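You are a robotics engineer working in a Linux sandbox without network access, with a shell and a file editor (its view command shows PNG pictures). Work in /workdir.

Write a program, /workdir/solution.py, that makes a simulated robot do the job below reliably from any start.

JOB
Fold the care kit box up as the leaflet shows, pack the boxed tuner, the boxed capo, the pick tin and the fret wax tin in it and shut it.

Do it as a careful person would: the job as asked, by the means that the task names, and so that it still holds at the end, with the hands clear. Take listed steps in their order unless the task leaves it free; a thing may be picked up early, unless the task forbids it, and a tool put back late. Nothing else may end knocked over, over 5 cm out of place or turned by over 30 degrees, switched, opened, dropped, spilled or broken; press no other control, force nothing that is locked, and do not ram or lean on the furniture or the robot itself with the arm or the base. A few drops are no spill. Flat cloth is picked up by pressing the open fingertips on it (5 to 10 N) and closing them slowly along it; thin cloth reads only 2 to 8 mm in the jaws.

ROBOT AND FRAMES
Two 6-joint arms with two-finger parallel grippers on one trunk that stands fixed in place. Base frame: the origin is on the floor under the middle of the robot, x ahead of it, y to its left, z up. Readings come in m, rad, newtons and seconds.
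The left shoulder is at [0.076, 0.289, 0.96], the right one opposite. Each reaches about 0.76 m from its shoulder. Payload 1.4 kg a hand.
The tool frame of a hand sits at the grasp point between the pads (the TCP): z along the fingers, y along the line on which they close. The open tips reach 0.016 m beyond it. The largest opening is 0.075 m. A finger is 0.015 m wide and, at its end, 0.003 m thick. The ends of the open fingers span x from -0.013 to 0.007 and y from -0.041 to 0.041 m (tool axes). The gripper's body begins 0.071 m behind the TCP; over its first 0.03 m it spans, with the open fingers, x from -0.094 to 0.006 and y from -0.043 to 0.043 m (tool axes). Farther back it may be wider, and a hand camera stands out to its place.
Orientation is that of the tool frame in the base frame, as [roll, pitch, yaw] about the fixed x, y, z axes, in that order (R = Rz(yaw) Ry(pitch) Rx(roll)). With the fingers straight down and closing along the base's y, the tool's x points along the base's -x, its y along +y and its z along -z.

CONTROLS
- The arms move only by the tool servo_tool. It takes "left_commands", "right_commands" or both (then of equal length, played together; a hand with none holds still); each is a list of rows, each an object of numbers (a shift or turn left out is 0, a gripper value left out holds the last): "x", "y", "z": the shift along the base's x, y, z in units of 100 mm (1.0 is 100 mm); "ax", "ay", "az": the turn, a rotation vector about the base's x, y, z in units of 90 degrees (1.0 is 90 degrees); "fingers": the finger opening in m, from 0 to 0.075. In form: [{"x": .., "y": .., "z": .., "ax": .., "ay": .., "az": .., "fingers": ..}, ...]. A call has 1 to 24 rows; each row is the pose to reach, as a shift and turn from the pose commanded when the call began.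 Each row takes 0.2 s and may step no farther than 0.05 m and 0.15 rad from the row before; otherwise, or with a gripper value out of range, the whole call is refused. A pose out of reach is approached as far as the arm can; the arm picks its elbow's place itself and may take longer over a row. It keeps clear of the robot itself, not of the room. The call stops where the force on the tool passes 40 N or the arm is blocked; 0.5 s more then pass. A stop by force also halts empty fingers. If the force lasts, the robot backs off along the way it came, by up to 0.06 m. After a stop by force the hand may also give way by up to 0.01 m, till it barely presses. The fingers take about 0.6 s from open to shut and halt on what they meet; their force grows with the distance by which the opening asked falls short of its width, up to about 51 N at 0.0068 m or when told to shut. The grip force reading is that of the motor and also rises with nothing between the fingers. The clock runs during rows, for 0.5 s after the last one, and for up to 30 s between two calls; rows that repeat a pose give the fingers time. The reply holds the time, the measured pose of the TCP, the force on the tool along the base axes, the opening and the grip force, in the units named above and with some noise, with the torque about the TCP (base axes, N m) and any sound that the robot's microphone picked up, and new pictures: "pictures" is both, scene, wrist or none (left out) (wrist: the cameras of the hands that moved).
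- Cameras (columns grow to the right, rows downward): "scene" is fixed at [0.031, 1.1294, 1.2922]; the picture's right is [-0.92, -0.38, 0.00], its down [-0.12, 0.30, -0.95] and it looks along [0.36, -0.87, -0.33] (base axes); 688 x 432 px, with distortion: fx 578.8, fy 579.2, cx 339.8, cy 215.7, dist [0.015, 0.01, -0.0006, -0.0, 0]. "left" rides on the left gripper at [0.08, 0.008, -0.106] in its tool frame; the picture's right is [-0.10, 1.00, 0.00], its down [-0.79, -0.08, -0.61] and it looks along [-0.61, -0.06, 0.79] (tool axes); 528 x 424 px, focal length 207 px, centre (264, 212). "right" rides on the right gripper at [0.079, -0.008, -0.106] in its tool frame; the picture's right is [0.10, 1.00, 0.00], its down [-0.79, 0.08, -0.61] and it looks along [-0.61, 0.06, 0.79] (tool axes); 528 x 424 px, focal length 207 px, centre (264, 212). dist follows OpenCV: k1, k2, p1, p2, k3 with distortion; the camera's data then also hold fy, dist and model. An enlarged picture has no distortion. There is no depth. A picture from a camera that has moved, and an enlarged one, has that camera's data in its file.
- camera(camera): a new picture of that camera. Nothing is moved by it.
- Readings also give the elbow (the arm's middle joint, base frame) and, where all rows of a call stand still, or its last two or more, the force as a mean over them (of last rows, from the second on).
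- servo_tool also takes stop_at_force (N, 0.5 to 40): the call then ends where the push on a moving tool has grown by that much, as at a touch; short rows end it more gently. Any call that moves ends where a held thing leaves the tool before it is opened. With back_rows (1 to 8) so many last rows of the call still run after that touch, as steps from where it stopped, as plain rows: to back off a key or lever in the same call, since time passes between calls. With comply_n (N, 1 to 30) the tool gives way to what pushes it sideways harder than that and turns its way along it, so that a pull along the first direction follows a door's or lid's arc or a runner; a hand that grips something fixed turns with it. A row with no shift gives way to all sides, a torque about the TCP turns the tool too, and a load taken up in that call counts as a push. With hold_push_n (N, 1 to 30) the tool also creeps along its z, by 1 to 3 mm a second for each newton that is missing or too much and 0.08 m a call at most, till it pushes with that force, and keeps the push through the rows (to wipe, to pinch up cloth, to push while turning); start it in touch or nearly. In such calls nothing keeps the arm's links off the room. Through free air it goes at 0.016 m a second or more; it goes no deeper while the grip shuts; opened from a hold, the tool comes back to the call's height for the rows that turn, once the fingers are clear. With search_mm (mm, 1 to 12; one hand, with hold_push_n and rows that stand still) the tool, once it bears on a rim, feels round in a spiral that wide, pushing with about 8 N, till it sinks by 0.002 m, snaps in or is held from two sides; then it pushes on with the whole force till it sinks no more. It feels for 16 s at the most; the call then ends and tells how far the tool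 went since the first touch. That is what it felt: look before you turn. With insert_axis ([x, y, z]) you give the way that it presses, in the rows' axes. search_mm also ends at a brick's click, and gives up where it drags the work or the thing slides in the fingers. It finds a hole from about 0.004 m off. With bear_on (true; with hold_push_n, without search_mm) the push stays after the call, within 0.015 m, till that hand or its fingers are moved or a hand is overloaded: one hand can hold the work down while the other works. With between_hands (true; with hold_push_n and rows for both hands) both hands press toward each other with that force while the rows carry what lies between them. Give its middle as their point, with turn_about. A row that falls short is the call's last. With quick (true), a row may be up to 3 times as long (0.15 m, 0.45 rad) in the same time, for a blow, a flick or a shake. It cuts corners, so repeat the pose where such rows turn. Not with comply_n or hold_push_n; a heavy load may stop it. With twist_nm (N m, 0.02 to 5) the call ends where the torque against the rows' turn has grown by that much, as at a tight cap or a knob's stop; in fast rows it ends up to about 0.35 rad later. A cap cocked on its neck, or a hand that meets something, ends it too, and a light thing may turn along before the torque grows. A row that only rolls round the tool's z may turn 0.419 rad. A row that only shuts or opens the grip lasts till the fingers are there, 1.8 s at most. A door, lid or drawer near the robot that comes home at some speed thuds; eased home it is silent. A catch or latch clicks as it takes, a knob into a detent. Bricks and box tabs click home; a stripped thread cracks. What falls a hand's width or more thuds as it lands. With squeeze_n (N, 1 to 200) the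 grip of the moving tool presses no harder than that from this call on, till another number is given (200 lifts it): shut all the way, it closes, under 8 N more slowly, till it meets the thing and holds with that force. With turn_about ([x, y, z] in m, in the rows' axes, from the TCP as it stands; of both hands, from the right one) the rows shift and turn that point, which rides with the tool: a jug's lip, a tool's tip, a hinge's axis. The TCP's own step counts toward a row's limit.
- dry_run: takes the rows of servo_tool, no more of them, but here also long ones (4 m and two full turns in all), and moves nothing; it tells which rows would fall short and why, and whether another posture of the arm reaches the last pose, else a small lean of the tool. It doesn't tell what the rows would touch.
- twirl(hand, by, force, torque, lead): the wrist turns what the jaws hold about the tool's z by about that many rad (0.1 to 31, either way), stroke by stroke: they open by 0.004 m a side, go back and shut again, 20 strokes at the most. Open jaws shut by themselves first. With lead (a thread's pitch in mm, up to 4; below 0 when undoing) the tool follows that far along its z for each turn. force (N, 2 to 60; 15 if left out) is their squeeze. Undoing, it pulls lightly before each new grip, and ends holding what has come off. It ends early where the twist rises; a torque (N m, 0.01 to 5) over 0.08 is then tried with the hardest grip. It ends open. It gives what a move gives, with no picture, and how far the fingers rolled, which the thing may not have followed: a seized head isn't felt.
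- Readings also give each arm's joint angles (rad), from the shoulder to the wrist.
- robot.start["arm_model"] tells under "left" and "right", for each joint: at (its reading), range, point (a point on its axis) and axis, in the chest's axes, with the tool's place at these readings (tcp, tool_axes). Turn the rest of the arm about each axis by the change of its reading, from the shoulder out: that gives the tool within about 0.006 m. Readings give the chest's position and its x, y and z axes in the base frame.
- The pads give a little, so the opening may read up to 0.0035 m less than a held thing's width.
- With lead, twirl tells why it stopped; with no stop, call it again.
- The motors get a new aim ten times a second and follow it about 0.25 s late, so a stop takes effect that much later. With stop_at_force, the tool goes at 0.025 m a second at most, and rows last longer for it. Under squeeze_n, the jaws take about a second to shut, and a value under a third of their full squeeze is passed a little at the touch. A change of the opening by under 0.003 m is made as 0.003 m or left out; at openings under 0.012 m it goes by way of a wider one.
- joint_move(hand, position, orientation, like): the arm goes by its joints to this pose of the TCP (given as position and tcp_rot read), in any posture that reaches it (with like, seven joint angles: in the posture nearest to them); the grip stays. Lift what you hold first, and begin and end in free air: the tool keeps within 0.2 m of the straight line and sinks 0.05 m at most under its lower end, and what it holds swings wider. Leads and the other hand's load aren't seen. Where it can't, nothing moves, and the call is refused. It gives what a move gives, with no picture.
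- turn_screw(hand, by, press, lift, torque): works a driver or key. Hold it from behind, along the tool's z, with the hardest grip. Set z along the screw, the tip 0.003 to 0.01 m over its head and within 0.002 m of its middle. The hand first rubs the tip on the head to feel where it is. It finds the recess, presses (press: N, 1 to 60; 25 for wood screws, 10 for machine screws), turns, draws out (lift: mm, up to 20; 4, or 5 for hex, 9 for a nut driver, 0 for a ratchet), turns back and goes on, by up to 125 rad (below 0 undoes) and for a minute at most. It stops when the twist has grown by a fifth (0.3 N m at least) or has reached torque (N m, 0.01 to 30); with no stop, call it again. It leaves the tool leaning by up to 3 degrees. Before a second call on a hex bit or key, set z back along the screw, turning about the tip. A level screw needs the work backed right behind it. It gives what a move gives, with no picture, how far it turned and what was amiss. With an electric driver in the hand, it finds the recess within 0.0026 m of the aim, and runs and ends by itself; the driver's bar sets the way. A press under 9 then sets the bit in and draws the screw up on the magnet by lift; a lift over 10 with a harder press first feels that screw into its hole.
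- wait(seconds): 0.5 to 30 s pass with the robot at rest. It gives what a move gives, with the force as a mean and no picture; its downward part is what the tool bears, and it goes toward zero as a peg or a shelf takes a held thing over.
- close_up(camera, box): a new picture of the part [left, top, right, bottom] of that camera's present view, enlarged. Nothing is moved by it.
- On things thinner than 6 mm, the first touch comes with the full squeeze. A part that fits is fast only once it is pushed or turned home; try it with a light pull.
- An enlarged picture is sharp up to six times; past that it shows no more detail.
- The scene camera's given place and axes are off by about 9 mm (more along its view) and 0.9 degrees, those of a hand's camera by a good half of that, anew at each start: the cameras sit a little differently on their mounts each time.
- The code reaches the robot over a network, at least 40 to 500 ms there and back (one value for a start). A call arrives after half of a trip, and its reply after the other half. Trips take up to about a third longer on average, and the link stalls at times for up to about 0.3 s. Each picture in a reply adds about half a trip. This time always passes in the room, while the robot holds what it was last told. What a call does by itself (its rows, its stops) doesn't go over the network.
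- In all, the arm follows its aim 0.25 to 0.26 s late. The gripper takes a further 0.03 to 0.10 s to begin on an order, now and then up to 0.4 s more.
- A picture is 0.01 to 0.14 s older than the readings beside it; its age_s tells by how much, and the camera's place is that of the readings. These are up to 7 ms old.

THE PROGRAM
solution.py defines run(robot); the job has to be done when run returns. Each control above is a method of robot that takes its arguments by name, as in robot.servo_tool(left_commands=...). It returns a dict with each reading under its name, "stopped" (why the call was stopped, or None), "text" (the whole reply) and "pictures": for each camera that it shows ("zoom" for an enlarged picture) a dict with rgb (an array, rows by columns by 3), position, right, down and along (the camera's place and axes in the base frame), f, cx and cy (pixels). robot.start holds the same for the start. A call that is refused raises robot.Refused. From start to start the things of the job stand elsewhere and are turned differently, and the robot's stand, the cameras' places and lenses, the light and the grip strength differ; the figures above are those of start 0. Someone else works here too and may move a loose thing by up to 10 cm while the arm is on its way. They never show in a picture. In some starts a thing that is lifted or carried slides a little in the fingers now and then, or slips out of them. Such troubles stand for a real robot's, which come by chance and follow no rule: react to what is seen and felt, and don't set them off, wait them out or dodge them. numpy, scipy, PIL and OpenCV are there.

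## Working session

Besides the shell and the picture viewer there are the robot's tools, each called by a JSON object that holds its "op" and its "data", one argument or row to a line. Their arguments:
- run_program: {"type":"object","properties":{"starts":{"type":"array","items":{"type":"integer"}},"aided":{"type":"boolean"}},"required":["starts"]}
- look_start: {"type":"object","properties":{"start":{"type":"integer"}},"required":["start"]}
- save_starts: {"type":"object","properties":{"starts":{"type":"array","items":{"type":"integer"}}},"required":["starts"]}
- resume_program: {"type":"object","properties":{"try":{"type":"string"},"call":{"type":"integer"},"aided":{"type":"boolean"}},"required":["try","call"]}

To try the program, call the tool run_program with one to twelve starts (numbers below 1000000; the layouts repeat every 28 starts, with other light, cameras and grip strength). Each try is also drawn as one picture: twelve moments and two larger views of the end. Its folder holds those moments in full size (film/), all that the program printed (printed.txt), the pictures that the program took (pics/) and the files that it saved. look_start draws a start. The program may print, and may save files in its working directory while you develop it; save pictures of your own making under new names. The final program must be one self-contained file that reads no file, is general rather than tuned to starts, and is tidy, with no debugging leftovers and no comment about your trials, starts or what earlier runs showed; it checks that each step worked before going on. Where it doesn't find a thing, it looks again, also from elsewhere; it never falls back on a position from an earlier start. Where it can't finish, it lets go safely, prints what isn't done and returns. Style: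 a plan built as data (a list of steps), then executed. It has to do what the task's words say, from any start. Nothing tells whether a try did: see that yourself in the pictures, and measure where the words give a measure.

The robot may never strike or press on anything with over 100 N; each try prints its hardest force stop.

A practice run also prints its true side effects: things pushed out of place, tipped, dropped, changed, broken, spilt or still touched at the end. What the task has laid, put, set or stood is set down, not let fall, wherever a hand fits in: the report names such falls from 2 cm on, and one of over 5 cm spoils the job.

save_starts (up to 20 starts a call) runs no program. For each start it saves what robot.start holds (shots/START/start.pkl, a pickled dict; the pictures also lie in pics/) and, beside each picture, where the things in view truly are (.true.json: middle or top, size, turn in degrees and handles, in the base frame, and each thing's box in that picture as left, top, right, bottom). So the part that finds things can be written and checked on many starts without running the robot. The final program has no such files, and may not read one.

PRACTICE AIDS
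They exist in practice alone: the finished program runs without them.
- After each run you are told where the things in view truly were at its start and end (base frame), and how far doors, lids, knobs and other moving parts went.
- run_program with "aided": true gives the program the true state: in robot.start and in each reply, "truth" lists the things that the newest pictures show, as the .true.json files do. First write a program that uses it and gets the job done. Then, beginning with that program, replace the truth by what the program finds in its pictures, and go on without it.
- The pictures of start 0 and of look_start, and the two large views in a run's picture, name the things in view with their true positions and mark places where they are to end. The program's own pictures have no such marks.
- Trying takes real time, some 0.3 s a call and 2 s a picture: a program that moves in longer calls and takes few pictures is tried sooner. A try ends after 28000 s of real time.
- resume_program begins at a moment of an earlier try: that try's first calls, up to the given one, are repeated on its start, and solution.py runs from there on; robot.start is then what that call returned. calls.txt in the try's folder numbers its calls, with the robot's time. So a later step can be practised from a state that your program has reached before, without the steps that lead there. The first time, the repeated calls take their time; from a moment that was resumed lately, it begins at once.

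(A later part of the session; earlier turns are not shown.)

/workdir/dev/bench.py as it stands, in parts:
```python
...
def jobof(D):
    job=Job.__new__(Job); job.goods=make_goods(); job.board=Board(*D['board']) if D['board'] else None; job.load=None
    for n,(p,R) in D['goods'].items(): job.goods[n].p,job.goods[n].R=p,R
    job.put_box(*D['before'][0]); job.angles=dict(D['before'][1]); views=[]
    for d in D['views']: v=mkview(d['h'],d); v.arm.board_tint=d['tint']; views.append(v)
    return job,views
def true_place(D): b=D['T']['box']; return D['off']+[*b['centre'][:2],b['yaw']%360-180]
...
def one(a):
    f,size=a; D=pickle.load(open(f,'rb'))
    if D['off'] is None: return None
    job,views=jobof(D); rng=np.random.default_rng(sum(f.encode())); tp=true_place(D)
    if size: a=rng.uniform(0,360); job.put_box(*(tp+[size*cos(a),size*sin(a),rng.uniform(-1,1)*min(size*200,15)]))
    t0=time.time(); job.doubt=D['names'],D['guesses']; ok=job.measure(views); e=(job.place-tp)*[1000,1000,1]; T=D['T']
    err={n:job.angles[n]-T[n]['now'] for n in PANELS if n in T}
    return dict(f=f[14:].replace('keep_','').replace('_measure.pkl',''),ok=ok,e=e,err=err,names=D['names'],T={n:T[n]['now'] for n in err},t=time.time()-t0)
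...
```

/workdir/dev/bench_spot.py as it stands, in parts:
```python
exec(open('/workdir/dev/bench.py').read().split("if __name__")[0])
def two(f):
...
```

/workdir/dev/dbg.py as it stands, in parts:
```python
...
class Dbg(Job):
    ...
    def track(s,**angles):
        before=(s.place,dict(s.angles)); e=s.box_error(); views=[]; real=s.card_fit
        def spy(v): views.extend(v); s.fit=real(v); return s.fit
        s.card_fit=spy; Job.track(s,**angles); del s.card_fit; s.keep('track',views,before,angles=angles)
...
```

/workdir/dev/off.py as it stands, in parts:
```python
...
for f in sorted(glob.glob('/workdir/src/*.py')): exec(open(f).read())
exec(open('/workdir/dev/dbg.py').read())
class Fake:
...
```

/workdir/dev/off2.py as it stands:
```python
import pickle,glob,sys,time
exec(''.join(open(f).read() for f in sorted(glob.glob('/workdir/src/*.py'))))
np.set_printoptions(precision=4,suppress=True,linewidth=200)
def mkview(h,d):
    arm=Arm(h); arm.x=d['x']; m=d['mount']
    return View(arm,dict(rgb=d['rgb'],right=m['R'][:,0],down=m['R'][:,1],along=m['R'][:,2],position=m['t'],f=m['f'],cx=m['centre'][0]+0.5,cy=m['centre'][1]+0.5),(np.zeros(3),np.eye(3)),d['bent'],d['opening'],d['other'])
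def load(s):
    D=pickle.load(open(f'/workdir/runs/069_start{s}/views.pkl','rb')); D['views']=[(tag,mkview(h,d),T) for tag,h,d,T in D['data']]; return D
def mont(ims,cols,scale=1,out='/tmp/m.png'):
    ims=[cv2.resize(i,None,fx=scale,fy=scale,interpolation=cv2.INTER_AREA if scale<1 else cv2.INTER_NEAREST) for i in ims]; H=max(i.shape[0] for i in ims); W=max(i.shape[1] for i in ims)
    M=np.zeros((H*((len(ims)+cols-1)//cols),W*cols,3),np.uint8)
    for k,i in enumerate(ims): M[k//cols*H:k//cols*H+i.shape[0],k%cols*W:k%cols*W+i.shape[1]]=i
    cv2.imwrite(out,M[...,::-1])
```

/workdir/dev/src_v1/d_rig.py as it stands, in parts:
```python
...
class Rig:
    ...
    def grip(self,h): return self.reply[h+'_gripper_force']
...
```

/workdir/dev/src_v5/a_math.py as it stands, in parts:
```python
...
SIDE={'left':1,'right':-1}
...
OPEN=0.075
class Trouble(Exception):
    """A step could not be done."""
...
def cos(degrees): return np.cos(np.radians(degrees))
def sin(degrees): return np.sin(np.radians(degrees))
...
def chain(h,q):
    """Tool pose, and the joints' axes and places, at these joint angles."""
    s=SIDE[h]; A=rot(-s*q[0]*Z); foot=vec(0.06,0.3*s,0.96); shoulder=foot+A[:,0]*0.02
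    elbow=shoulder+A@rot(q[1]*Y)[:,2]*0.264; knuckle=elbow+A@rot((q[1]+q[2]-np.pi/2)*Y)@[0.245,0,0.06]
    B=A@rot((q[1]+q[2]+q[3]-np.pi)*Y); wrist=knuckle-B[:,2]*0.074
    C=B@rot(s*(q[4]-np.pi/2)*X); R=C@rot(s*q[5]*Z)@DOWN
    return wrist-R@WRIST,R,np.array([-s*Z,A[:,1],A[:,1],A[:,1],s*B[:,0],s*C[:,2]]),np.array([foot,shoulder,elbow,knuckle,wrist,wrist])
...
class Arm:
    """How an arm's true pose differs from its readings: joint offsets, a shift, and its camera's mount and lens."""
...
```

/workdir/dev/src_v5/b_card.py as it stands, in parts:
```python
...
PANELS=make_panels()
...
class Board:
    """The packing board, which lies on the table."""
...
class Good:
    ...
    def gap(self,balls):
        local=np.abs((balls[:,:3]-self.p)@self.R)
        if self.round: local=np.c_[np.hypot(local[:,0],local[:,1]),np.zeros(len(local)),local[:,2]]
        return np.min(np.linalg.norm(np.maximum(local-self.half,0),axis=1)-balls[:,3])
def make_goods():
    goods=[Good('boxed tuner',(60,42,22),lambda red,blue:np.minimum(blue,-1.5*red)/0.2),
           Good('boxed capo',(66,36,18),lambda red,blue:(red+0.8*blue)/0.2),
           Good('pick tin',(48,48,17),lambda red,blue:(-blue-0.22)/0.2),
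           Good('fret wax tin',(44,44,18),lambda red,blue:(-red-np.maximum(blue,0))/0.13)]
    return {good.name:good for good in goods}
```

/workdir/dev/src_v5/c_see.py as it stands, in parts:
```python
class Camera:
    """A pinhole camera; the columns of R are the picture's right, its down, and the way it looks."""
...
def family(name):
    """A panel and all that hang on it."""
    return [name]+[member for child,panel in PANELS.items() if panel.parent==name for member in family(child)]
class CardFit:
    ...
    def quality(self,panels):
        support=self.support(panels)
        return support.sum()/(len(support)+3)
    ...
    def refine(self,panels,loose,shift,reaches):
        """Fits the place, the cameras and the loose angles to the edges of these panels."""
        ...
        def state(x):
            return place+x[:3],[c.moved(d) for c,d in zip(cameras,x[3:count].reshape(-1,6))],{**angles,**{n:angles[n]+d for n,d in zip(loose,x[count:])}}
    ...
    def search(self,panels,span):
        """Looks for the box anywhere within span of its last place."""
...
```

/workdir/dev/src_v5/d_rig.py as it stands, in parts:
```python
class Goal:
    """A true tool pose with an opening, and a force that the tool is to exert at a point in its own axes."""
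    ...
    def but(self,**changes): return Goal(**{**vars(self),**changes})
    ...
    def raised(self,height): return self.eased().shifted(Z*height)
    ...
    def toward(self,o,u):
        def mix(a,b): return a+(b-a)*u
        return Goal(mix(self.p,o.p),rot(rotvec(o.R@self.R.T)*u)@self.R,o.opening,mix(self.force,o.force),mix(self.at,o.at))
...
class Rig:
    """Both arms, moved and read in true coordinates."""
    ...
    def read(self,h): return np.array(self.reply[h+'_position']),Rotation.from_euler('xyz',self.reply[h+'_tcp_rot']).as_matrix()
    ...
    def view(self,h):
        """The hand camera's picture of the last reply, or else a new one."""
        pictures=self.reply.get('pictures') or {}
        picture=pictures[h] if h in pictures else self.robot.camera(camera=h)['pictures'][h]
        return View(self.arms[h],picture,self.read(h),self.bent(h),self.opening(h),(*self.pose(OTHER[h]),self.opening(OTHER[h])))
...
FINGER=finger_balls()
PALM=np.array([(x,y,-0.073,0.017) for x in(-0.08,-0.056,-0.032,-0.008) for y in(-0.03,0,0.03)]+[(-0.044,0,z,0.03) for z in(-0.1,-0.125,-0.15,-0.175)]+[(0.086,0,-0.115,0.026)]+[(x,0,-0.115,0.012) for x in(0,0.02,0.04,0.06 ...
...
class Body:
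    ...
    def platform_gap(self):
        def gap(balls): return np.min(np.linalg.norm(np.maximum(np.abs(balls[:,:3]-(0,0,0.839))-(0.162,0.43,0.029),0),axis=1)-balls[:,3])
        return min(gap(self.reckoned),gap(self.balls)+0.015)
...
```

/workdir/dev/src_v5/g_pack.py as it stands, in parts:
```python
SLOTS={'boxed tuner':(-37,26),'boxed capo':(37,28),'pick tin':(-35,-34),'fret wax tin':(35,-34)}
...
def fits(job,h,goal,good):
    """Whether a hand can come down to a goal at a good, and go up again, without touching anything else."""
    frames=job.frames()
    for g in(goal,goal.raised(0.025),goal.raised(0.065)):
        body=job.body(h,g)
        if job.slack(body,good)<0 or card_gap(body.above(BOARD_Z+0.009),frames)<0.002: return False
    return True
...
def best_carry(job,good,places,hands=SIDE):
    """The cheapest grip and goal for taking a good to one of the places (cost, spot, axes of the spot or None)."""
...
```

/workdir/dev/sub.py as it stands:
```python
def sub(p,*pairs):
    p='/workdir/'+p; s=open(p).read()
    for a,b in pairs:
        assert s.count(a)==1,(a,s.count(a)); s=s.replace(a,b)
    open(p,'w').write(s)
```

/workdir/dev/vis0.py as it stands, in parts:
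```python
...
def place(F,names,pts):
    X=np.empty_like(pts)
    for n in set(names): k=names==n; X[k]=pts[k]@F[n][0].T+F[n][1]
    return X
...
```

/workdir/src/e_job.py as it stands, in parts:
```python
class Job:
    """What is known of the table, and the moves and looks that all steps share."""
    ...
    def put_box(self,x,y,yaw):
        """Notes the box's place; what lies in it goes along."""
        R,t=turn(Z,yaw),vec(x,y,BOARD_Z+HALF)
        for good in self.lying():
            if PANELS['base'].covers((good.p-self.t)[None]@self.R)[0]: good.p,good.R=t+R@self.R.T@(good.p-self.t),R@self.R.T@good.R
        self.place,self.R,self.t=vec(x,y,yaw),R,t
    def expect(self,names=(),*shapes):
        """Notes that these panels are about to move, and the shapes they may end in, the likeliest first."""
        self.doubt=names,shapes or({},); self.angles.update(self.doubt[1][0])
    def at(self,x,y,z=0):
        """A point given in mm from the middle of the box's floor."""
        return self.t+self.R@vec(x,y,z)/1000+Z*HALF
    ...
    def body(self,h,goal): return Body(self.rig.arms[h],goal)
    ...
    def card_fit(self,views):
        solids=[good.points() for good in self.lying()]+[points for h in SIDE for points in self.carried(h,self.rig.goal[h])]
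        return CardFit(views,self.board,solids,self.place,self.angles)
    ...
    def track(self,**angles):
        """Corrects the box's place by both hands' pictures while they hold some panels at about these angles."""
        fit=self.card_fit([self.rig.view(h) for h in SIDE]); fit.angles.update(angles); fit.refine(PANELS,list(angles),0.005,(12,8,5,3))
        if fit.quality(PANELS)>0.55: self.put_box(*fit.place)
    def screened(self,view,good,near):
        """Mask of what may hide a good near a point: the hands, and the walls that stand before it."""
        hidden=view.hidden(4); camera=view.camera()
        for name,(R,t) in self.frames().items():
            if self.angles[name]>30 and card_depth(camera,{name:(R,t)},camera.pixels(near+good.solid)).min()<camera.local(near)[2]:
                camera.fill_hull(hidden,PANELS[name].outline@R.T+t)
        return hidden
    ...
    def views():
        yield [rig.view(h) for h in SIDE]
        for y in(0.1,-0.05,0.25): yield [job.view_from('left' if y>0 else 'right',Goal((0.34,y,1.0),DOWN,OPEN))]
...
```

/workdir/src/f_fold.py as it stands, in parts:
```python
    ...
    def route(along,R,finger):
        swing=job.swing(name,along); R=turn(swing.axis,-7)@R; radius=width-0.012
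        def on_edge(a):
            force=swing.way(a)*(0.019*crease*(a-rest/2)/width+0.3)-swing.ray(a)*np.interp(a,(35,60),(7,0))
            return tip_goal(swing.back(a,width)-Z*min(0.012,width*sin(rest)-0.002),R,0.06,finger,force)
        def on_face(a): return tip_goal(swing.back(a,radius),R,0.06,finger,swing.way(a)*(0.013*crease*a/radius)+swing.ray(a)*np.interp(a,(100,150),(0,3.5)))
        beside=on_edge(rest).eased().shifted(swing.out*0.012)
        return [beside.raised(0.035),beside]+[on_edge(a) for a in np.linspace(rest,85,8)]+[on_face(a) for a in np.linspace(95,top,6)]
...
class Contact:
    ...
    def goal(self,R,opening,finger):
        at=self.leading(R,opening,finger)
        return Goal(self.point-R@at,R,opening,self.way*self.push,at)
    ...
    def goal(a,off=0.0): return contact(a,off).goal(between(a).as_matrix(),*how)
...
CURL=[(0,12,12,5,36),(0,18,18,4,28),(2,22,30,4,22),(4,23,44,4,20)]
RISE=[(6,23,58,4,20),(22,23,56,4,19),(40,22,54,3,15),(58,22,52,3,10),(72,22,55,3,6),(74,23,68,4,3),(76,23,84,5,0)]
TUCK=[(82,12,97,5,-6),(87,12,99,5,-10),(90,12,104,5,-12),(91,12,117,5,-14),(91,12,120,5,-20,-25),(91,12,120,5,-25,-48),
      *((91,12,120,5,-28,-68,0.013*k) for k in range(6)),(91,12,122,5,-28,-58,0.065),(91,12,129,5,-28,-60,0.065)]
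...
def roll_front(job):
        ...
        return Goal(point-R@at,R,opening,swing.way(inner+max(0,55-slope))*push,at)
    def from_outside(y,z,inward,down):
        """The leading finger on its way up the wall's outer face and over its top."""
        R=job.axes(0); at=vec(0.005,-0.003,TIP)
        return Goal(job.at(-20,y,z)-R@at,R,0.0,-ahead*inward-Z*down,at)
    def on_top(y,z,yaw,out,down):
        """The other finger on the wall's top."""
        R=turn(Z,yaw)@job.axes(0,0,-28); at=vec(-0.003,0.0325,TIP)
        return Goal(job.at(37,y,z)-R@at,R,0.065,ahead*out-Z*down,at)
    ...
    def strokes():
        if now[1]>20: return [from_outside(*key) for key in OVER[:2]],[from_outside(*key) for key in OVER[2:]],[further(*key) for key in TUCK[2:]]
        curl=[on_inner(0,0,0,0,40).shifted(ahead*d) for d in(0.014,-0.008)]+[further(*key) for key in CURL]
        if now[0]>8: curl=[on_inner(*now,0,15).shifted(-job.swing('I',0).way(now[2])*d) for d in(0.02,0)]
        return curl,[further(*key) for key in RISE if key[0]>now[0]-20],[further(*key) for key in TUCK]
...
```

```bash
cd /workdir && awk '/^14 /{p=1} p' runs/109*/log.txt | sed -n 8,52p | cut -c1-130
```

```text
    # 335 servo l2 [368, 232, 820] F[0, 0, 3] o0  
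  335 confirm [-1.2, 0.9, -0.4] [0, 0, 0]
    # 336 servo r19 [393, -4, 774] F[0, 0, 2] o0  
    # 337 servo r6 [393, -2, 765] F[-3, -6, 19] o0  
    # 338 servo r2 [392, -3, 762] F[-3, -6, 25] o0  
    # 339 servo l16 [368, 176, 802] F[1, 4, -1] o0  
    # 340 servo l2 [368, 174, 803] F[0, 5, -2] o0  
   f 341 l True W=6 T=10 I=64 F=74 FF=84 NF=82 want [-20. 133.  33.] is [-22. 133.  32.] [-0.  5. -2.] [394.  35.] -178.0
    # 342 servo l2 [369, 163, 817] F[-1, 4, -3] o0  
    # 343 servo l2 [370, 162, 820] F[3, 2, -2] o0  
   f 344 l True W=23 T=11 I=62 F=74 FF=84 NF=82 want [-20. 122.  48.] is [-22. 121.  48.] [ 3.  2. -2.] [394.  35.] -178.0
    # 345 servo l2 [370, 148, 830] F[-1, 2, -1] o0  
    # 346 servo l2 [374, 145, 834] F[-6, 4, 0] o0  
    # 347 servo l2 [374, 146, 832] F[3, 4, 3] o0  
   f 348 l True W=37 T=10 I=65 F=74 FF=84 NF=82 want [-20. 105.  60.] is [-18. 106.  61.] [3. 4. 3.] [394.  35.] -178.0
    # 349 servo l2 [375, 117, 842] F[-4, 4, 2] o0  
    # 350 servo l2 [375, 118, 840] F[-2, 3, 4] o0  
    # 351 servo l2 [375, 120, 840] F[-2, 3, 4] o0  
   f 352 l True W=59 T=10 I=64 F=74 FF=84 NF=82 want [-20.  82.  68.] is [-18.  81.  68.] [-2.  3.  4.] [394.  36.] -178.0
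    # 353 servo l2 [375, 100, 839] F[-2, 4, 3] o0  
    # 354 servo l2 [375, 100, 841] F[-3, 4, 3] o0  
   f 355 l True W=74 T=10 I=63 F=74 FF=84 NF=85 want [-20.  63.  69.] is [-18.  63.  68.] [-3.  4.  3.] [395.  36.] -178.0
    # 356 servo l2 [374, 92, 835] F[2, 0, 5] o0  
    # 357 servo l2 [374, 92, 834] F[-1, 2, 5] o0  
    # 358 servo l2 [374, 92, 834] F[-2, 2, 6] o0  
   f 359 l True W=78 T=11 I=74 F=74 FF=86 NF=86 want [-20.  57.  62.] is [-18.  56.  61.] [-2.  2.  6.] [395.  36.] -178.0
    # 360 servo l2 [374, 81, 827] F[4, -3, 16] o0  
    # 361 servo l2 [374, 84, 824] F[4, -3, 15] o0  
    # 362 servo l2 [374, 85, 823] F[4, -4, 14] o0  
    # 363 servo l2 [374, 86, 822] F[6, -6, 14] o0  
   f 364 l True W=88 T=10 I=88 F=74 FF=100 NF=89 want [-20.  54.  52.] is [-15.  48.  50.] [ 6. -6. 14.] [395.  36.] -177.0
    # 365 servo r5 [367, -44, 839] F[3, 2, -1] o0  
    # 366 servo r23 [380, -203, 782] F[0, 1, 2] o0  
    # 367 servo r5 [377, -203, 771] F[1, 0, 10] o0  
    # 368 servo r2 [377, -205, 770] F[-1, 0, 20] o0  
  370 measure track [0.0, 0.0, 0.0] [12, -19, 0] q0.35 W88 T10 I90 F85 N86
    # 371 servo l2 [362, 98, 820] F[-2, 0, 7] o0  
    # 372 servo l2 [362, 96, 821] F[-4, 3, 4] o0  
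    # 373 servo l2 [363, 94, 822] F[-5, 4, 3] o0  
    # 374 servo l2 [363, 91, 822] F[3, -1, 2] o0  
   f 375 l True W=91 T=8 I=90 F=74 FF=97 NF=91 want [-20.  50.  48.] is [-30.  62.  50.] [ 3. -1.  2.] [380.  52.] -178.0
    # 376 servo l2 [366, 80, 820] F[-5, 4, 3] o0  
    # 377 servo l2 [367, 80, 819] F[-6, 5, 5] o0  
    # 378 servo l2 [367, 79, 818] F[2, -1, 6] o0  
    # 379 servo l2 [370, 77, 817] F[-3, 1, 6] o0  
```

```bash
cd /workdir && python3 - <<'P'
exec(open('/workdir/dev/sub.py').read())
sub('src/f_fold.py',("(72,22,55,3,6),(74,23,68,4,3),(76,23,84,5,0)]","(72,22,55,3,6),(80,16,61,3,3),(85,12,71,4,0),(87,10,86,4,0)]"),
("TUCK=[(82,12,97,5,-6),(87,12,99,5,-10),(90,12,104,5,-12),","TUCK=[(89,11,96,5,-7),(90,12,104,5,-12),"),("TUCK[2:]]","TUCK[1:]]"))
s=open('src/e_job.py').read()
a=s.index("        fit=self.card_fit([self.rig.view(h) for h in SIDE]); fit.angles.update"); b=s.index("    def screened(")
s=s[:a]+'''        views=[self.rig.view(h) for h in SIDE]; fits=[]
        for span in(0,0.03):
            fit=self.card_fit(views); fit.angles.update(angles); fits.append(fit)
            if span: fit.search(family('B'),span)
            fit.refine(PANELS,list(angles),0.005,(12,8,5,3))
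            if fit.quality(PANELS)>0.8: break
        fit=max(fits,key=lambda f:f.quality(PANELS))
        if fit.quality(PANELS)<0.55: raise Trouble('the box has slid away')
        self.put_box(*fit.place)
'''+s[b:]
open('src/e_job.py','w').write(s)
sub('dev/dbg.py',("def spy(v): views.extend(v); s.fit","def spy(v): views[:]=v; s.fit"))
P
grep -n "def family" -A3 src/*.py; sed -n 1,30p dev/bench.py | cut -c1-220
```

```text
src/c_see.py:192:def family(name):
src/c_see.py-193-    """A panel and all that hang on it."""
src/c_see.py-194-    return [name]+[member for child,panel in PANELS.items() if panel.parent==name for member in family(child)]
src/c_see.py-195-class CardFit:
import os; os.environ['OMP_NUM_THREADS']=os.environ['OPENBLAS_NUM_THREADS']='1'
exec(open('/workdir/dev/off2.py').read())
cv2.setNumThreads(1)
def jobof(D):
    job=Job.__new__(Job); job.goods=make_goods(); job.board=Board(*D['board']) if D['board'] else None; job.load=None
    for n,(p,R) in D['goods'].items(): job.goods[n].p,job.goods[n].R=p,R
    job.put_box(*D['before'][0]); job.angles=dict(D['before'][1]); views=[]
    for d in D['views']: v=mkview(d['h'],d); v.arm.board_tint=d['tint']; views.append(v)
    return job,views
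def true_place(D): b=D['T']['box']; return D['off']+[*b['centre'][:2],b['yaw']%360-180]
def draw(view,camera,frames):
    im=view.rgb.copy(); e=card_edges(camera,frames,view.hidden())
    for u in e.uv: cv2.circle(im,tuple(np.round(u).astype(int).tolist()),1,(255,0,255),-1)
    return im
def one(a):
    f,size=a; D=pickle.load(open(f,'rb'))
    if D['off'] is None: return None
    job,views=jobof(D); rng=np.random.default_rng(sum(f.encode())); tp=true_place(D)
    if size: a=rng.uniform(0,360); job.put_box(*(tp+[size*cos(a),size*sin(a),rng.uniform(-1,1)*min(size*200,15)]))
    t0=time.time(); job.doubt=D['names'],D['guesses']; ok=job.measure(views); e=(job.place-tp)*[1000,1000,1]; T=D['T']
    err={n:job.angles[n]-T[n]['now'] for n in PANELS if n in T}
    return dict(f=f[14:].replace('keep_','').replace('_measure.pkl',''),ok=ok,e=e,err=err,names=D['names'],T={n:T[n]['now'] for n in err},t=time.time()-t0)
if __name__=='__main__':
    import multiprocessing as mp
    size=float(sys.argv[1])/1000; every=int(sys.argv[2]); fs=sorted(f for r in sys.argv[3:] for f in glob.glob(f'/workdir/runs/{r}*/keep_*measure.pkl'))[::every]
    R=[r for r in mp.Pool(2).map(one,[(f,size) for f in fs]) if r]; bad=0
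    for r in R:
        w={n:f"{r['T'][n]+v:.0f}/{r['T'][n]:.0f}" for n,v in r['err'].items() if abs(v)>(7 if n not in'TI' else 14) and (n in r['names'] or abs(v)>12)}
        if not r['ok'] or np.abs(r['e']*[1,1,3]).max()>8 or w: bad+=1; print(r['f'],'' if r['ok'] else 'NOFIT',r['e'].round().astype(int),r['names'],w)
    print(len(R),'bad',bad,'time',np.mean([r['t'] for r in R]).round(1),'place rms',np.sqrt(np.mean([np.minimum(r['e']**2,64) for r in R if r['ok']],0)).round(1))
```

```bash
cd /workdir && cat > dev/bench_track.py <<'E'
exec(open('/workdir/dev/bench.py').read().split("def one(a)")[0])
for f in sorted(glob.glob('/workdir/runs/*/keep_*track.pkl')):
    D=pickle.load(open(f,'rb')); out=[]
    for size in (0,0.012,0.022):
        job,views=jobof(D); tp=true_place(D); a=np.random.default_rng(sum(f.encode())+int(size*1e3)).uniform(0,360)
        if size: job.put_box(*(tp+[size*cos(a),size*sin(a),2]))
        class R: pass
        job.rig=R(); job.rig.view=lambda h:[v for v in views if v.arm.h==h][0]; t0=time.time()
        try: job.track(**D['angles']); out.append((((job.place-tp)*[1000,1000,1]).round().astype(int).tolist(),round(time.time()-t0,1)))
        except Trouble: out.append('fail')
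    print(f[14:],out)
E
python3 dev/bench_track.py
```

```text
Traceback (most recent call last):
  File "/workdir/dev/bench_track.py", line 5, in <module>
    job,views=jobof(D); tp=true_place(D); a=np.random.default_rng(sum(f.encode())+int(size*1e3)).uniform(0,360)
              ~~~~~^^^
  File "<string>", line 7, in jobof
  File "<string>", line 617, in put_box
AttributeError: 'Job' object has no attribute 't'. Did you mean: 'at'?
```

```bash
cd /workdir && python3 - <<'P'
exec(open('/workdir/dev/sub.py').read())
sub('dev/bench.py',("    for n,(p,R) in D['goods'].items(): job.goods[n].p,job.goods[n].R=p,R\n    job.put_box(*D['before'][0]);","    job.put_box(*D['before'][0])\n    for n,(p,R) in D['goods'].items(): job.goods[n].p,job.goods[n].R=p,R\n   "))
P
python3 dev/bench_track.py
```

```text
Traceback (most recent call last):
  File "/workdir/dev/bench_track.py", line 9, in <module>
    try: job.track(**D['angles']); out.append((((job.place-tp)*[1000,1000,1]).round().astype(int).tolist(),round(time.time()-t0,1)))
         ~~~~~~~~~^^^^^^^^^^^^^^^
  File "<string>", line 741, in track
  File "<string>", line 699, in card_fit
AttributeError: 'R' object has no attribute 'goal'
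```

```bash
cd /workdir && sed -i "s/job.rig=R(); /job.rig=R(); job.rig.goal=dict.fromkeys(SIDE); /" dev/bench_track.py && python3 dev/bench_track.py
```

```text
106_start5/keep_365_track.pkl [([1, -3, 0], 0.1), ([-5, -2, 1], 0.3), ([-5, -2, 1], 0.3)]
106_start5/keep_409_track.pkl [([1, -2, 0], 0.1), ([-2, -2, 1], 0.3), ([1, -2, 0], 0.3)]
107_start13/keep_328_track.pkl [([-1, -2, 1], 0.1), ([-1, -2, 1], 0.4), ([-7, -2, 2], 0.4)]
107_start13/keep_385_track.pkl [([-2, -1, 0], 0.1), ([-5, -1, 1], 0.1), ([-2, -1, 0], 0.3)]
107_start13/keep_417_track.pkl [([-1, -1, 0], 0.1), ([-1, -1, 0], 0.4), ([-1, -1, 0], 0.4)]
108_start5/keep_364_track.pkl [([1, -3, 0], 0.1), ([-3, -2, 1], 0.4), ([-6, -2, 1], 0.3)]
108_start5/keep_410_track.pkl [([0, -2, 0], 0.1), ([0, -2, 0], 0.3), ([0, -2, 0], 0.3)]
108_start5/keep_475_track.pkl [([0, -4, 0], 0.1), ([-1, -2, 0], 0.1), ([0, -3, 0], 0.3)]
109_start5/keep_370_track.pkl [([-5, -3, 0], 0.3), ([-4, -3, 0], 0.3), ([2, -3, -1], 0.3)]
109_start5/keep_414_track.pkl [([3, -4, -1], 0.3), ([3, -4, -1], 0.3), ([2, -4, -1], 0.3)]
109_start5/keep_479_track.pkl [([1, -2, 0], 0.1), ([-3, -1, 0], 0.1), ([-6, -1, 1], 0.3)]
109_start5/keep_524_track.pkl [([1, -2, 0], 0.1), ([1, -2, 0], 0.3), ([1, -2, 0], 0.3)]
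```

```bash
cd /workdir && E="14:STOP=15;FWATCH='W T I FF NF';PLAN[14]=PLAN[14]._replace(tries=2)"; ./mk "CHEAT=False" 100_start5 "$E;first_try(14,LEADS=(-16,))" 100_start13 "$E" 100_start2 "$E;first_try(14,LEADS=(-16,))"; sed -i 's/out=\[\]; on=False/out=[]; on=len(sys.argv)>2/; s#python3 - $d/log.txt <<#python3 - $d/log.txt $2 <<#' lr
```

```text
resume 100_start5 call 328
resume 100_start13 call 294
resume 100_start2 call 340
```

{"op": "resume_program", "data": {
  "try": "100_start5",
  "call": 328,
  "aided": true
}}

```text
start 5: the program ran to its end; ended at 1167 s after 166 calls; force stops 0; side effects: none; picture: runs/110_start5/film.png
truly, at the start (base frame, m): care kit box middle [0.417, 0.104, 0.754], turned 174.0 degrees; boxed tuner middle [0.397, 0.391, 0.764], turned 69.0 degrees; care kit box inside top [0.416, 0.102, 0.756], turned 174.0 degrees; boxed capo middle [0.312, 0.437, 0.756], turned -149.0 degrees; pick tin middle [0.507, -0.235, 0.761], turned -177.0 degrees; fret wax tin middle [0.251, -0.259, 0.762], turned 22.0 degrees; care kit box right lid wing middle [0.297, -0.084, 0.754], turned to 0.0 degrees (shut 90.0, open 0.0); care kit box lid middle [0.397, -0.091, 0.754], turned to 0.0 degrees (shut 90.0, open 0.0); care kit box inner wall middle [0.432, 0.258, 0.754], turned to 0.0 degrees (shut 90.0, open 0.0); care kit box right front ear middle [0.317, 0.217, 0.754], turned to -0.0 degrees (shut 90.0, open 0.0); care kit box right back ear middle [0.297, 0.015, 0.754], turned to 0.0 degrees (shut 90.0, open 0.0); care kit box wall top middle [0.43, 0.231, 0.754], turned to -0.0 degrees (shut 90.0, open 0.0); care kit box back wall middle [0.407, 0.004, 0.754], turned to -0.0 degrees (shut 90.0, open 0.0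); care kit box front wall middle [0.427, 0.204, 0.754], turned to -0.0 degrees (shut 90.0, open 0.0); care kit box lid flap middle [0.388, -0.182, 0.754], turned to 0.0 degrees (shut 90.0, open 0.0); packing board middle [0.385, 0.018, 0.746], turned -89.0 degrees
truly, at the end (base frame, m): care kit box middle [0.396, 0.04, 0.754], turned -178.0 degrees; boxed tuner middle [0.418, 0.465, 0.751], turned 31.0 degrees; care kit box inside top [0.396, 0.038, 0.756], turned -178.0 degrees; boxed capo middle [0.311, 0.44, 0.755], turned -150.0 degrees; pick tin middle [0.402, -0.421, 0.748], turned 153.0 degrees; fret wax tin middle [0.319, -0.42, 0.749], turned -83.0 degrees; care kit box lid flap middle [0.405, -0.247, 0.755], turned to 0.2 degrees (shut 90.0, open 0.0); care kit box wall top middle [0.392, 0.145, 0.796], turned to 39.6 degrees (shut 90.0, open 0.0); yellow plug middle [0.335, 0.663, 0.747], turned 168.0 degrees; blue plug middle [0.365, 0.663, 0.747], turned 31.0 degrees; yellow plug middle [0.295, 0.663, 0.747], turned 119.0 degrees; care kit box right lid wing middle [0.302, -0.163, 0.755], turned to 0.2 degrees (shut 90.0, open 0.0); blue plug middle [0.405, 0.663, 0.747], turned 170.0 degrees; red plug middle [0.265, 0.663, 0.747], turned 171.0 degrees; care kit box inner wall middle [0.393, 0.122, 0.806], turned to 70.9 degrees (shut 90.0, open 0.0); care kit box lid middle [0.402, -0.156, 0.754], turned to 0.0 degrees (shut 90.0, open 0.0)
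truly, parts that move: care kit box right lid wing turns from 90 (shut) to 0 (open) degrees: 0 at the start, 0 to 0.3 on the way, 0.2 at the end; care kit box lid turns from 90 (shut) to 0 (open) degrees: 0 at the start, 0 to 2.9 on the way, 0 at the end; care kit box inner wall turns from 90 (shut) to 0 (open) degrees: 0 at the start, 0 to 128.4 on the way, 70.9 at the end; care kit box right front ear turns from 90 (shut) to 0 (open) degrees: -0 at the start, -0 to 103 on the way, 82.6 at the end; care kit box right back ear turns from 90 (shut) to 0 (open) degrees: 0 at the start, 0 to 84.9 on the way, 82.4 at the end; care kit box wall top turns from 90 (shut) to 0 (open) degrees: -0 at the start, -0 to 79.9 on the way, 39.6 at the end; care kit box back wall turns from 90 (shut) to 0 (open) degrees: -0 at the start, -0.1 to 0.1 on the way, 0 at the end; care kit box front wall turns from 90 (shut) to 0 (open) degrees: -0 at the start, -0 to 92.5 on the way, 53.1 at the end
FAILED 14 roll the front wall over
steps 14 calls 491 165s ['roll the front wall over x2']
```

```bash
cd /workdir && ./lr 110 all
```

```text
== 110_start5
341 7/10/64/84/82 @-22,133,32 F0,5,-1 | 343 22/11/62/84/82 @-22,122,46 F-1,3,-2 | 345 39/11/62/84/82 @-22,106,59 F-1,4,0 | 347 61/9/57/84/82 @-19,83,69 F-5,3,2 | 349 78/8/56/86/86 @-19,63,70 F-4,4,4 | 351 86/8/56/90/89 @-19,52,68 F-5,4,4 | 353 91/9/61/96/92 @-18,46,63 F-5,3,6 | 357 92/9/79/100/100 @-18,43,54 F1,0,16 | <363 measure track [2.3, -2.4, 0.4] [0, -4, 0] q0.96 W88 T8 I88 F80 N80> | 368 90/9/108/90/90 @-22,45,39 F-3,3,2 | 370 90/8/104/90/90 @-20,42,40 F-4,2,3 | 374 90/14/111/90/90 @-20,46,33 F2,-4,9 | 376 90/16/115/90/90 @-20,48,29 F2,-7,7 | 380 89/12/118/90/90 @-21,48,29 F1,-6,-1 | 383 89/12/119/90/90 @-22,49,31 F0,-6,-1 | 385 89/11/116/89/89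 @-20,50,34 F-2,0,1 | 387 89/11/118/89/89 @-20,50,32 F-3,0,1 | 389 89/10/119/89/89 @-18,50,32 F-1,0,0 | 391 89/11/119/89/89 @-20,49,31 F-2,-1,0 | 393 89/11/120/89/90 @-20,49,31 F-1,-3,-2 | 398 88/10/119/89/89 @-19,51,31 F-1,-1,4 | 400 90/13/127/90/90 @-18,54,26 F2,-4,1 | <402 measure track [0.3, 3.3, -0.1] [0, -2, 0] q0.92 W91 T17 I130 F86 N88> | 407 90/18/128/90/90 @37,73,51 F-3,-4,5 | 412 90/25/128/90/90 @42,77,51 F-2,-11,11 | 414 90/30/128/90/90 @41,77,49 F-3,-12,16 | 418 89/26/122/90/90 @41,80,49 F-3,-8,18 | 420 90/26/124/90/90 @40,80,49 F-2,-9,22 | 422 90/28/128/90/90 @40,78,49 F-3,-9,25 | 425 90/36/126/90/90 @40,78,48 F-3,-7,28 | 429 90/42/124/90/90 @40,77,46 F-1,-2,25 | 432 90/79/86/90/90 @40,73,45 F0,-2,26 | 434 90/80/86/90/90 @40,74,42 F0,1,26 | <446 measure True [2, -2, -1] W=52/53 I=75/71 [399.0, 38.0, 2.0]> | 456 54/40/70/86/83 @-19,105,40 F-3,4,3 | 459 70/37/66/96/86 @-21,93,40 F3,2,5 | 461 89/32/63/111/92 @-22,79,42 F1,2,5 | 464 91/31/63/107/95 @-20,75,47 F-3,5,-2 | 466 91/31/63/107/95 @-19,73,50 F-3,4,0 | 471 78/35/64/95/87 @-19,64,52 F-3,2,6 | 473 86/35/65/105/96 @-19,56,50 F-1,3,7 | 477! 91/38/65/113/103 @-19,51,48 F2,3,22 | <483 measure track [-0.5, -0.4, -0.3] [0, -4, 0] q0.89 W86 T26 I87 F85 N83> | <491 measure True [1, -1, -1] W=53/53 T=27/40 I=77/71 NF=89/83 [399.0, 41.0,>
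```

```bash
cd /workdir && python3 - <<'P'
s=open('src/f_fold.py').read()
import re
s=re.sub(r"OVER=\[.*\n","",s)
a=s.index("    def from_outside("); b=s.index("    def on_top(")
s=s[:a]+s[b:]
s=re.sub(r"        if now\[1\]>20: return \[from_outside.*\n","",s)
open('src/f_fold.py','w').write(s)
P
grep -B7 -A3 "would meet" runs/100_start8/log.txt | cut -c1-260; grep -B5 "would meet" runs/100_start35/log.txt | cut -c1-260; cat src/g_pack.py
```

```text
    # 633 servo r2 [350, -488, 814] F[1, -1, -1] o74  
  633 spot pick tin True [ 357. -489.  749.] box [ -21.  -517.7   -7.4] tilt 0 [ 3. -3.  1.] 0
    # 634 servo r4 [350, -486, 769] F[-1, 0, 1] o74  
    # 635 servo r2 [351, -487, 767] F[-3, 2, 2] o74  
    # 636 servo r1 [351, -487, 761] F[-2, 1, 2] o74  
    # 637 servo r5 [351, -487, 759] F[2, -2, 1] o47  
    # 638 servo r24 [202, -277, 901] F[3, 0, 0] o47  
  >> 638 right hand out of reach, approached as far as the arm can row 16 (row 16: the arm would meet the robot's body; short by 0.011 m and 0.052 rad)
  TROUBLE 638 Trouble('an arm fell short of its path')
    # 639 servo r16 [349, -492, 770] F[-1, 0, 2] o47  
    # 640 servo r3 [349, -490, 761] F[-1, 0, 2] o47  
    # 677 servo r6 [359, 1, 844] F[3, 2, -2] o75  
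    # 678 servo r2 [359, 1, 844] F[2, 3, -2] o75  
  678 spot pick tin trace [365.  -5. 764.] box [-36.7 -33.8   8.5] [-0.  1.  0.] 0
26 pack the fret wax tin call 678 1194s
    # 679 servo r24 [210, -234, 894] F[2, 2, 0] o75  
  >> 679 right hand out of reach, approached as far as the arm can row 15 (row 15: the arm would meet the robot's body; short by 0.013 m and 0.052 rad)
SLOTS={'boxed tuner':(-37,26),'boxed capo':(37,28),'pick tin':(-35,-34),'fret wax tin':(35,-34)}
PAD=vec(-0.004,0,TIP-0.007)
Load=namedtuple('Load','hand solid good origin grasp')
Grip=namedtuple('Grip','cost hand goal width pitch across')
def grip_axes(yaw,lean,tilt=0):
    """The hand's axes with the jaws' line turned by yaw and tilted, and the wrist leaning about that line."""
    return turn(Z,yaw)@turn(X,tilt)@turn(Y,lean)@DOWN
def holding(job,h,point,R,opening):
    """The goal that has a point between the pads, drawn back as far as the fingers must be to stay off the ground."""
    goal=Goal(point-R@PAD,R,opening,at=PAD); balls=job.body(h,goal).balls[:2*len(FINGER)+len(PALM)]
    floor=job.board.level(balls[:,:3],0.004)+2*HALF*PANELS['base'].covers((balls[:,:3]-job.t)@job.R)
    return goal.backed(max(0,0.0025-np.min(balls[:,2]-balls[:,3]-floor))/-R[2,2])
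def fits(job,h,goal,good):
    """Whether a hand can come down to a goal at a good, and go up again, without touching anything else."""
    frames=job.frames()
    for g in(goal,goal.raised(0.025),goal.raised(0.065)):
        body=job.body(h,g)
        if job.slack(body,good)<0 or card_gap(body.above(BOARD_Z+0.009),frames)<0.002: return False
    return True
def grips(job,good,hands=SIDE):
    """Ways to take a good: with its width between the jaws, how far the fingers pitch from its down, and which axis is across."""
    normal=good.R[:,2]*np.sign(good.R[2,2]+1e-9); lines=[]
    if not good.round: lines=[(good.R[:,k],k) for k in(0,1)]
    elif normal[2]>0.5: lines=[(unit(np.cross(normal,turn(Z,a)@X)),1) for a in range(0,180,15)]
    else: lines=[(unit(np.cross(normal,Z)),1)]
    for (line,k),sign in itertools.product(lines,(1,-1)):
        line=line*sign; slope=np.degrees(np.arcsin(line[2])); width=2*good.half[k]
        if abs(slope)>35: continue
        for h,lean,lack in itertools.product(hands,(0,-12,12,-24,24,-36,34),(0,-9,9,-18,18)):
            R=grip_axes(heading(line)-90,lean,slope+lack); goal=Goal(good.p-R@PAD,R,OPEN); q,_,leeway=job.rig.arms[h].aim(goal.raised(0.065))
            if leeway<0.11: continue
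            pitch=np.degrees(np.arctan2(normal@R[:,0],-normal@R[:,2]))
            cost=abs(lean)/4+abs(slope)/2+lack**2/12+25*(width>0.055)+abs(q[5])*2+abs(good.p[1]-0.3*SIDE[h])*30
            yield Grip(cost+job.penalty(h,goal),h,goal,width,pitch,k)
def usable_grip(job,good,grip):
    """The grip with the widest opening that has room at the good; None if none has."""
    for spare in(0.026,0.012):
        goal=holding(job,grip.hand,good.p,grip.goal.R,min(OPEN,grip.width+spare))
        if goal.gap(grip.goal)[0]<0.008 and fits(job,grip.hand,goal,good): return grip._replace(goal=goal)
    return None
def put_downs(job,good,grip,spot,yaws):
    """Ways to set a gripped good down flat at a spot, with the jaws' line at one of the yaws: cost and goal."""
    found=[]
    for yaw,lack in itertools.product(yaws,(0,-11,11,-22,22)):
        lean=(grip.pitch+90)%180-90+lack
        for lean in(lean,lean-180*np.sign(lean)):
            if -40<lean<36:
                R=grip_axes(yaw,lean); point=spot+Z*(good.half[2]+good.radius*sin(abs(lack)))
                goal=Goal(point-R@(grip.goal.R.T@(good.p-grip.goal.p)),R,grip.width+0.008,at=PAD)
                found.append((abs(lean)/4+lack**2/6+abs(inverse(grip.hand,point,R)[0][5])*2+job.penalty(grip.hand,goal),goal))
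    return next((way for way in sorted(found,key=lambda f:f[0]) if fits(job,grip.hand,way[1],good)),None)
def best_carry(job,good,places,hands=SIDE):
    """The cheapest grip and goal for taking a good to one of the places (cost, spot, axes of the spot or None)."""
    best=None
    for grip in sorted(grips(job,good,hands),key=lambda g:g.cost):
        if best and grip.cost>best[0]-places[0][0]: break
        grip=usable_grip(job,good,grip)
        for price,spot,yaw in places if grip else():
            if best and grip.cost+price>best[0]: break
            yaws=range(0,360,30) if yaw is None or good.round else [yaw+90*(1-grip.across)+half for half in(0,180)]
            found=put_downs(job,good,grip,spot,yaws)
            if found and (not best or grip.cost+price+found[0]<best[0]): best=(grip.cost+price+found[0],grip,found[1],spot)
    return best
def carry(job,good,places):
    """Picks a good up and sets it down at one of the places."""
    rig=job.rig; hands=SIDE
    for _ in range(5):
        plan=best_carry(job,good,places(),hands) or best_carry(job,good,places())
        if not plan: raise Trouble(f'no hand can move the {good.name}')
        _,grip,down,spot=plan; h=grip.hand; hands=[h]; above=grip.goal.raised(0.055).but(opening=OPEN); before,points=good.p,good.points()
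        if not job.spot(job.view_from(h,above),good,before): job.seek(good)
        elif cdist(points,good.points()).min(1).max()<0.012: break
    else: raise Trouble(f'the {good.name} does not stay in its place')
    job.chosen=[(h,grip.goal),(h,down)]; same=min(grips(job,good,hands),key=lambda g:g.goal.gap(grip.goal)[1])
    at=holding(job,h,good.p,grip.goal.R if good.round else same.goal.R,grip.goal.opening)
    rig.move(**{h:[at.raised(0.04),at.raised(0.008)]},step=0.02); rig.settle(h); rig.move(**{h:at},step=0.01,hold=0)
    closed=at.but(opening=0.0); rig.move(**{h:closed},squeeze=22,hold=4)
    def held(): return -0.007<rig.opening(h)-grip.width<0.005
    if not held():
        rig.move(**{h:[at,at,at.raised(0.06)]},squeeze=200)
        raise Trouble(f'the {good.name} is not between the fingers')
    job.load=Load(h,(good.points()-at.p)@at.R,good,good.p,at); good.p=None; rig.carrying=True; down=down.but(opening=0.0)
    try:
        job.travel(h,down.raised(0.06),look=True); before=job.t
        if not held(): raise Trouble(f'the {good.name} has slipped out of the fingers')
        if PANELS['base'].covers((spot-job.t)[None]@job.R)[0]: job.confirm(h); spot=spot+job.t-before; down=down.shifted(job.t-before)
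        rig.move(**{h:down.raised(0.012)},step=0.02); rig.settle(h); rig.move(**{h:down},step=0.006,hold=2)
    except Trouble:
        if not held(): job.load=None; good.p=vec(*rig.pose(h)[0][:2],BOARD_Z+good.half[2])
        raise
    finally: rig.carrying=False
    job.load=None; good.p=spot+Z*good.half[2]; good.R=turn(Z,heading(down.R[:,1])-90*grip.across); free=down.but(opening=grip.width+0.008)
    rig.move(**{h:[free]*4+[free.raised(0.065)]},step=0.015,squeeze=200,hold=0)
    view=job.view_from(h,free.raised(0.07).but(opening=OPEN))
    if not (job.trace(view,good) or job.spot(view,good,good.p)): job.seek(good)
def put_back(job):
    """Sets the held good down again where it was taken."""
    rig=job.rig; h,_,good,p,goal=job.load
    job.travel(h,goal.but(opening=0.0).raised(0.01)); rig.move(**{h:goal.but(opening=0.0)},step=0.006)
    job.load=None; good.p=p; rig.move(**{h:[goal]*4+[goal.raised(0.06)]},squeeze=200)
def work_gap(job,points):
    """How far points lie from the ground that the blank and the fingers take up at its present place and its stations."""
    ground=np.concatenate([corners((-0.15,0.15),(-0.35,0.235),[0])@turn(Z,yaw).T+(x,y,0) for x,y,yaw in(job.place,station(job,'out'),station(job,'home'))])
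    bounds=ConvexHull(ground[:,:2]).equations
    return np.max(points[...,:2]@bounds[:,:2].T+bounds[:,2],-1)
def free_spots(job,good):
    """Level spots in easy reach and out of the way, the nearest first."""
    board=job.board; spots=corners(np.arange(0.28,0.52,0.02),np.arange(-0.6,0.61,0.015),[0]); beyond=board.beyond(spots); x,y,_=board.local(spots).T
    ok=((beyond<-good.radius-0.004)|(beyond>good.radius+0.02))&(np.abs(x)<0.14)&(np.abs(y)<0.5)&(work_gap(job,spots)>good.radius+0.008)
    for other in job.lying(good): ok&=np.linalg.norm(spots[:,:2]-other.p[:2],axis=1)>good.radius+other.radius+0.03
    spots[:,2]=board.level(spots); costs=np.linalg.norm(spots-good.p,axis=1)*60+np.hypot(spots[:,0]-0.36,np.abs(spots[:,1])-0.33)*80
    order=[k for k in np.argsort(costs) if ok[k]]
    return [(costs[k],spots[k],None) for k in order[:24:3]]
def clear_way(job):
    """Sets aside the goods that lie where the blank and the fingers have to go."""
    def in_the_way(): return sorted((good for good in job.lying() if work_gap(job,good.points()).min()<0),key=lambda good:-work_gap(job,good.p))
    for good in in_the_way(): carry(job,good,lambda:free_spots(job,good))
    return not in_the_way()
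def is_packed(job,good):
    if good.p is None or abs(good.R[2,2])<0.95: return False
    x,y,_=((good.points()-job.t)@job.R*1000).T; slot=job.at(*SLOTS[good.name])
    return np.abs(x).max()<78 and -69<y.min() and y.max()<59 and np.linalg.norm((good.p-slot)[:2])<0.013
def pack(job,name):
    """Puts a good in its place in the box, by way of a nearer spot where no one grip will do."""
    good=job.goods[name]
    if is_packed(job,good): return True
    def places(): return [(0,job.at(*SLOTS[name]),job.place[2])]+[(25+cost/4,spot,yaw) for cost,spot,yaw in free_spots(job,good)]
    if good.p is None: job.seek(good)
    carry(job,good,places)
    return is_packed(job,good)
def check_packing(job):
    """Looks into the box for all four goods, and packs again any that is not in its place."""
    astray=list(job.goods.values()); tried=[]
    for _ in range(3):
        view=astray and job.glance(job.at(0,0,10),0.13,tried)
        if view: job.measure([view]); astray=[good for good in astray if not (good.p is not None and job.trace(view,good) and is_packed(job,good))]
    for good in astray: job.seek(good); pack(job,good.name)
    return all(is_packed(job,good) for good in job.goods.values())
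```

```bash
cd /workdir && cat > dev/state.py <<'E'
import os,glob,pickle,zlib; os.environ['OMP_NUM_THREADS']=os.environ['OPENBLAS_NUM_THREADS']='1'
for f in sorted(glob.glob('/workdir/src/*.py')): exec(open(f).read())
np.set_printoptions(precision=3,suppress=True,linewidth=200)
def load(run,k):
    d=pickle.loads(zlib.decompress(open(glob.glob(f'/workdir/runs/{run}*/mark_{k}.z')[0],'rb').read()))
    job=Job.__new__(Job); rig=job.rig=Rig.__new__(Rig); rig.arms={h:Arm(h) for h in SIDE}; rig.goal={}; job.sights={}; job.goods=make_goods(); job.load=None; job.chosen=[]; job.shunned=[]
    job.put_box(*d['job']['place']); job.angles=d['job']['angles']; job.board=Board(*d['board']); job.expect()
    for h in SIDE: vars(rig.arms[h]).update(d['arms'][h]); rig.goal[h]=Goal(**d['goal'][h]); job.sights[h]=(Camera(**d['sights'][h][0]),d['sights'][h][1])
    for n,(p,R) in d['goods'].items(): job.goods[n].p,job.goods[n].R=p,R
    return job
E
cat > /tmp/t.py <<'E'
exec(open('/workdir/dev/state.py').read())
job=load('100_start35',26); good=job.goods['fret wax tin']
plan=best_carry(job,good,[(0,job.at(*SLOTS[good.name]),job.place[2])]); grip=plan[1]; h=grip.hand
room,path=job.route(h,grip.goal.raised(0.055).but(opening=OPEN)); print(h,room)
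prev=job.rig.goal[h]; n=0
for g in path:
    k=max(1,int(np.ceil(max(prev.gap(g)[0]/0.04,prev.gap(g)[1]/0.13))))
    for j in range(1,k+1):
        x=prev.toward(g,j/k); b=job.body(h,x); n+=1; m=2*len(FINGER)+len(PALM); B=b.reckoned
        hand=np.r_[B[:m],B[-7:]]; d=np.linalg.norm(hand[:,:3]-np.c_[np.full(len(hand),0.056),np.full(len(hand),-0.289),np.clip(hand[:,2],0.87,0.97)],axis=1)-hand[:,3]
        print(n,x.p,round(b.platform_gap(),3),round(d.min(),3),d.argmin(),hand[d.argmin()])
    prev=g
print(chain('right',np.zeros(6))[3])
E
python3 /tmp/t.py | tail -n +9 | head -32; python3 -c "
from PIL import Image
im=Image.open('/workdir/start0/pics/000_scene.png'); im.crop((340,0,688,432)).save('/tmp/m.png')"
```

```text
8 [ 0.265 -0.109  0.9  ] 0.052 0.165 106 [ 0.208 -0.181  1.008  0.026]
9 [ 0.247 -0.13   0.9  ] 0.045 0.136 106 [ 0.183 -0.196  1.008  0.026]
10 [ 0.237 -0.15   0.9  ] 0.038 0.114 106 [ 0.167 -0.211  1.007  0.026]
11 [ 0.226 -0.17   0.9  ] 0.031 0.094 106 [ 0.151 -0.225  1.007  0.026]
12 [ 0.216 -0.19   0.9  ] 0.025 0.075 106 [ 0.136 -0.239  1.006  0.026]
13 [ 0.216 -0.21   0.9  ] 0.027 0.065 106 [ 0.131 -0.252  1.006  0.026]
14 [ 0.215 -0.23   0.9  ] 0.03 0.057 106 [ 0.127 -0.265  1.006  0.026]
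15 [ 0.215 -0.25   0.9  ] 0.034 0.051 106 [ 0.124 -0.278  1.006  0.026]
16 [ 0.224 -0.27   0.9  ] 0.046 0.057 106 [ 0.131 -0.29   1.006  0.026]
17 [ 0.233 -0.291  0.9  ] 0.052 0.065 106 [ 0.138 -0.302  1.006  0.026]
18 [ 0.242 -0.311  0.9  ] 0.052 0.075 106 [ 0.147 -0.314  1.006  0.026]
19 [ 0.259 -0.331  0.9  ] 0.052 0.094 106 [ 0.164 -0.326  1.007  0.026]
20 [ 0.276 -0.351  0.9  ] 0.052 0.114 106 [ 0.182 -0.338  1.007  0.026]
21 [ 0.293 -0.371  0.9  ] 0.052 0.135 106 [ 0.201 -0.35   1.007  0.026]
22 [ 0.314 -0.391  0.9  ] 0.052 0.161 106 [ 0.225 -0.362  1.008  0.026]
23 [ 0.335 -0.411  0.9  ] 0.052 0.189 106 [ 0.249 -0.374  1.008  0.026]
24 [ 0.357 -0.431  0.9  ] 0.052 0.217 106 [ 0.275 -0.386  1.009  0.026]
25 [ 0.357 -0.431  0.9  ] 0.052 0.217 106 [ 0.275 -0.386  1.009  0.026]
26 [ 0.357 -0.431  0.871] 0.052 0.214 106 [ 0.275 -0.386  0.98   0.026]
27 [ 0.357 -0.431  0.842] 0.052 0.214 106 [ 0.275 -0.387  0.951  0.026]
28 [ 0.357 -0.431  0.814] 0.052 0.214 106 [ 0.275 -0.387  0.923  0.026]
[[ 0.06  -0.3    0.96 ]
 [ 0.08  -0.3    0.96 ]
 [ 0.08  -0.3    1.224]
 [ 0.02  -0.3    1.469]
 [ 0.02  -0.3    1.543]
 [ 0.02  -0.3    1.543]]
```

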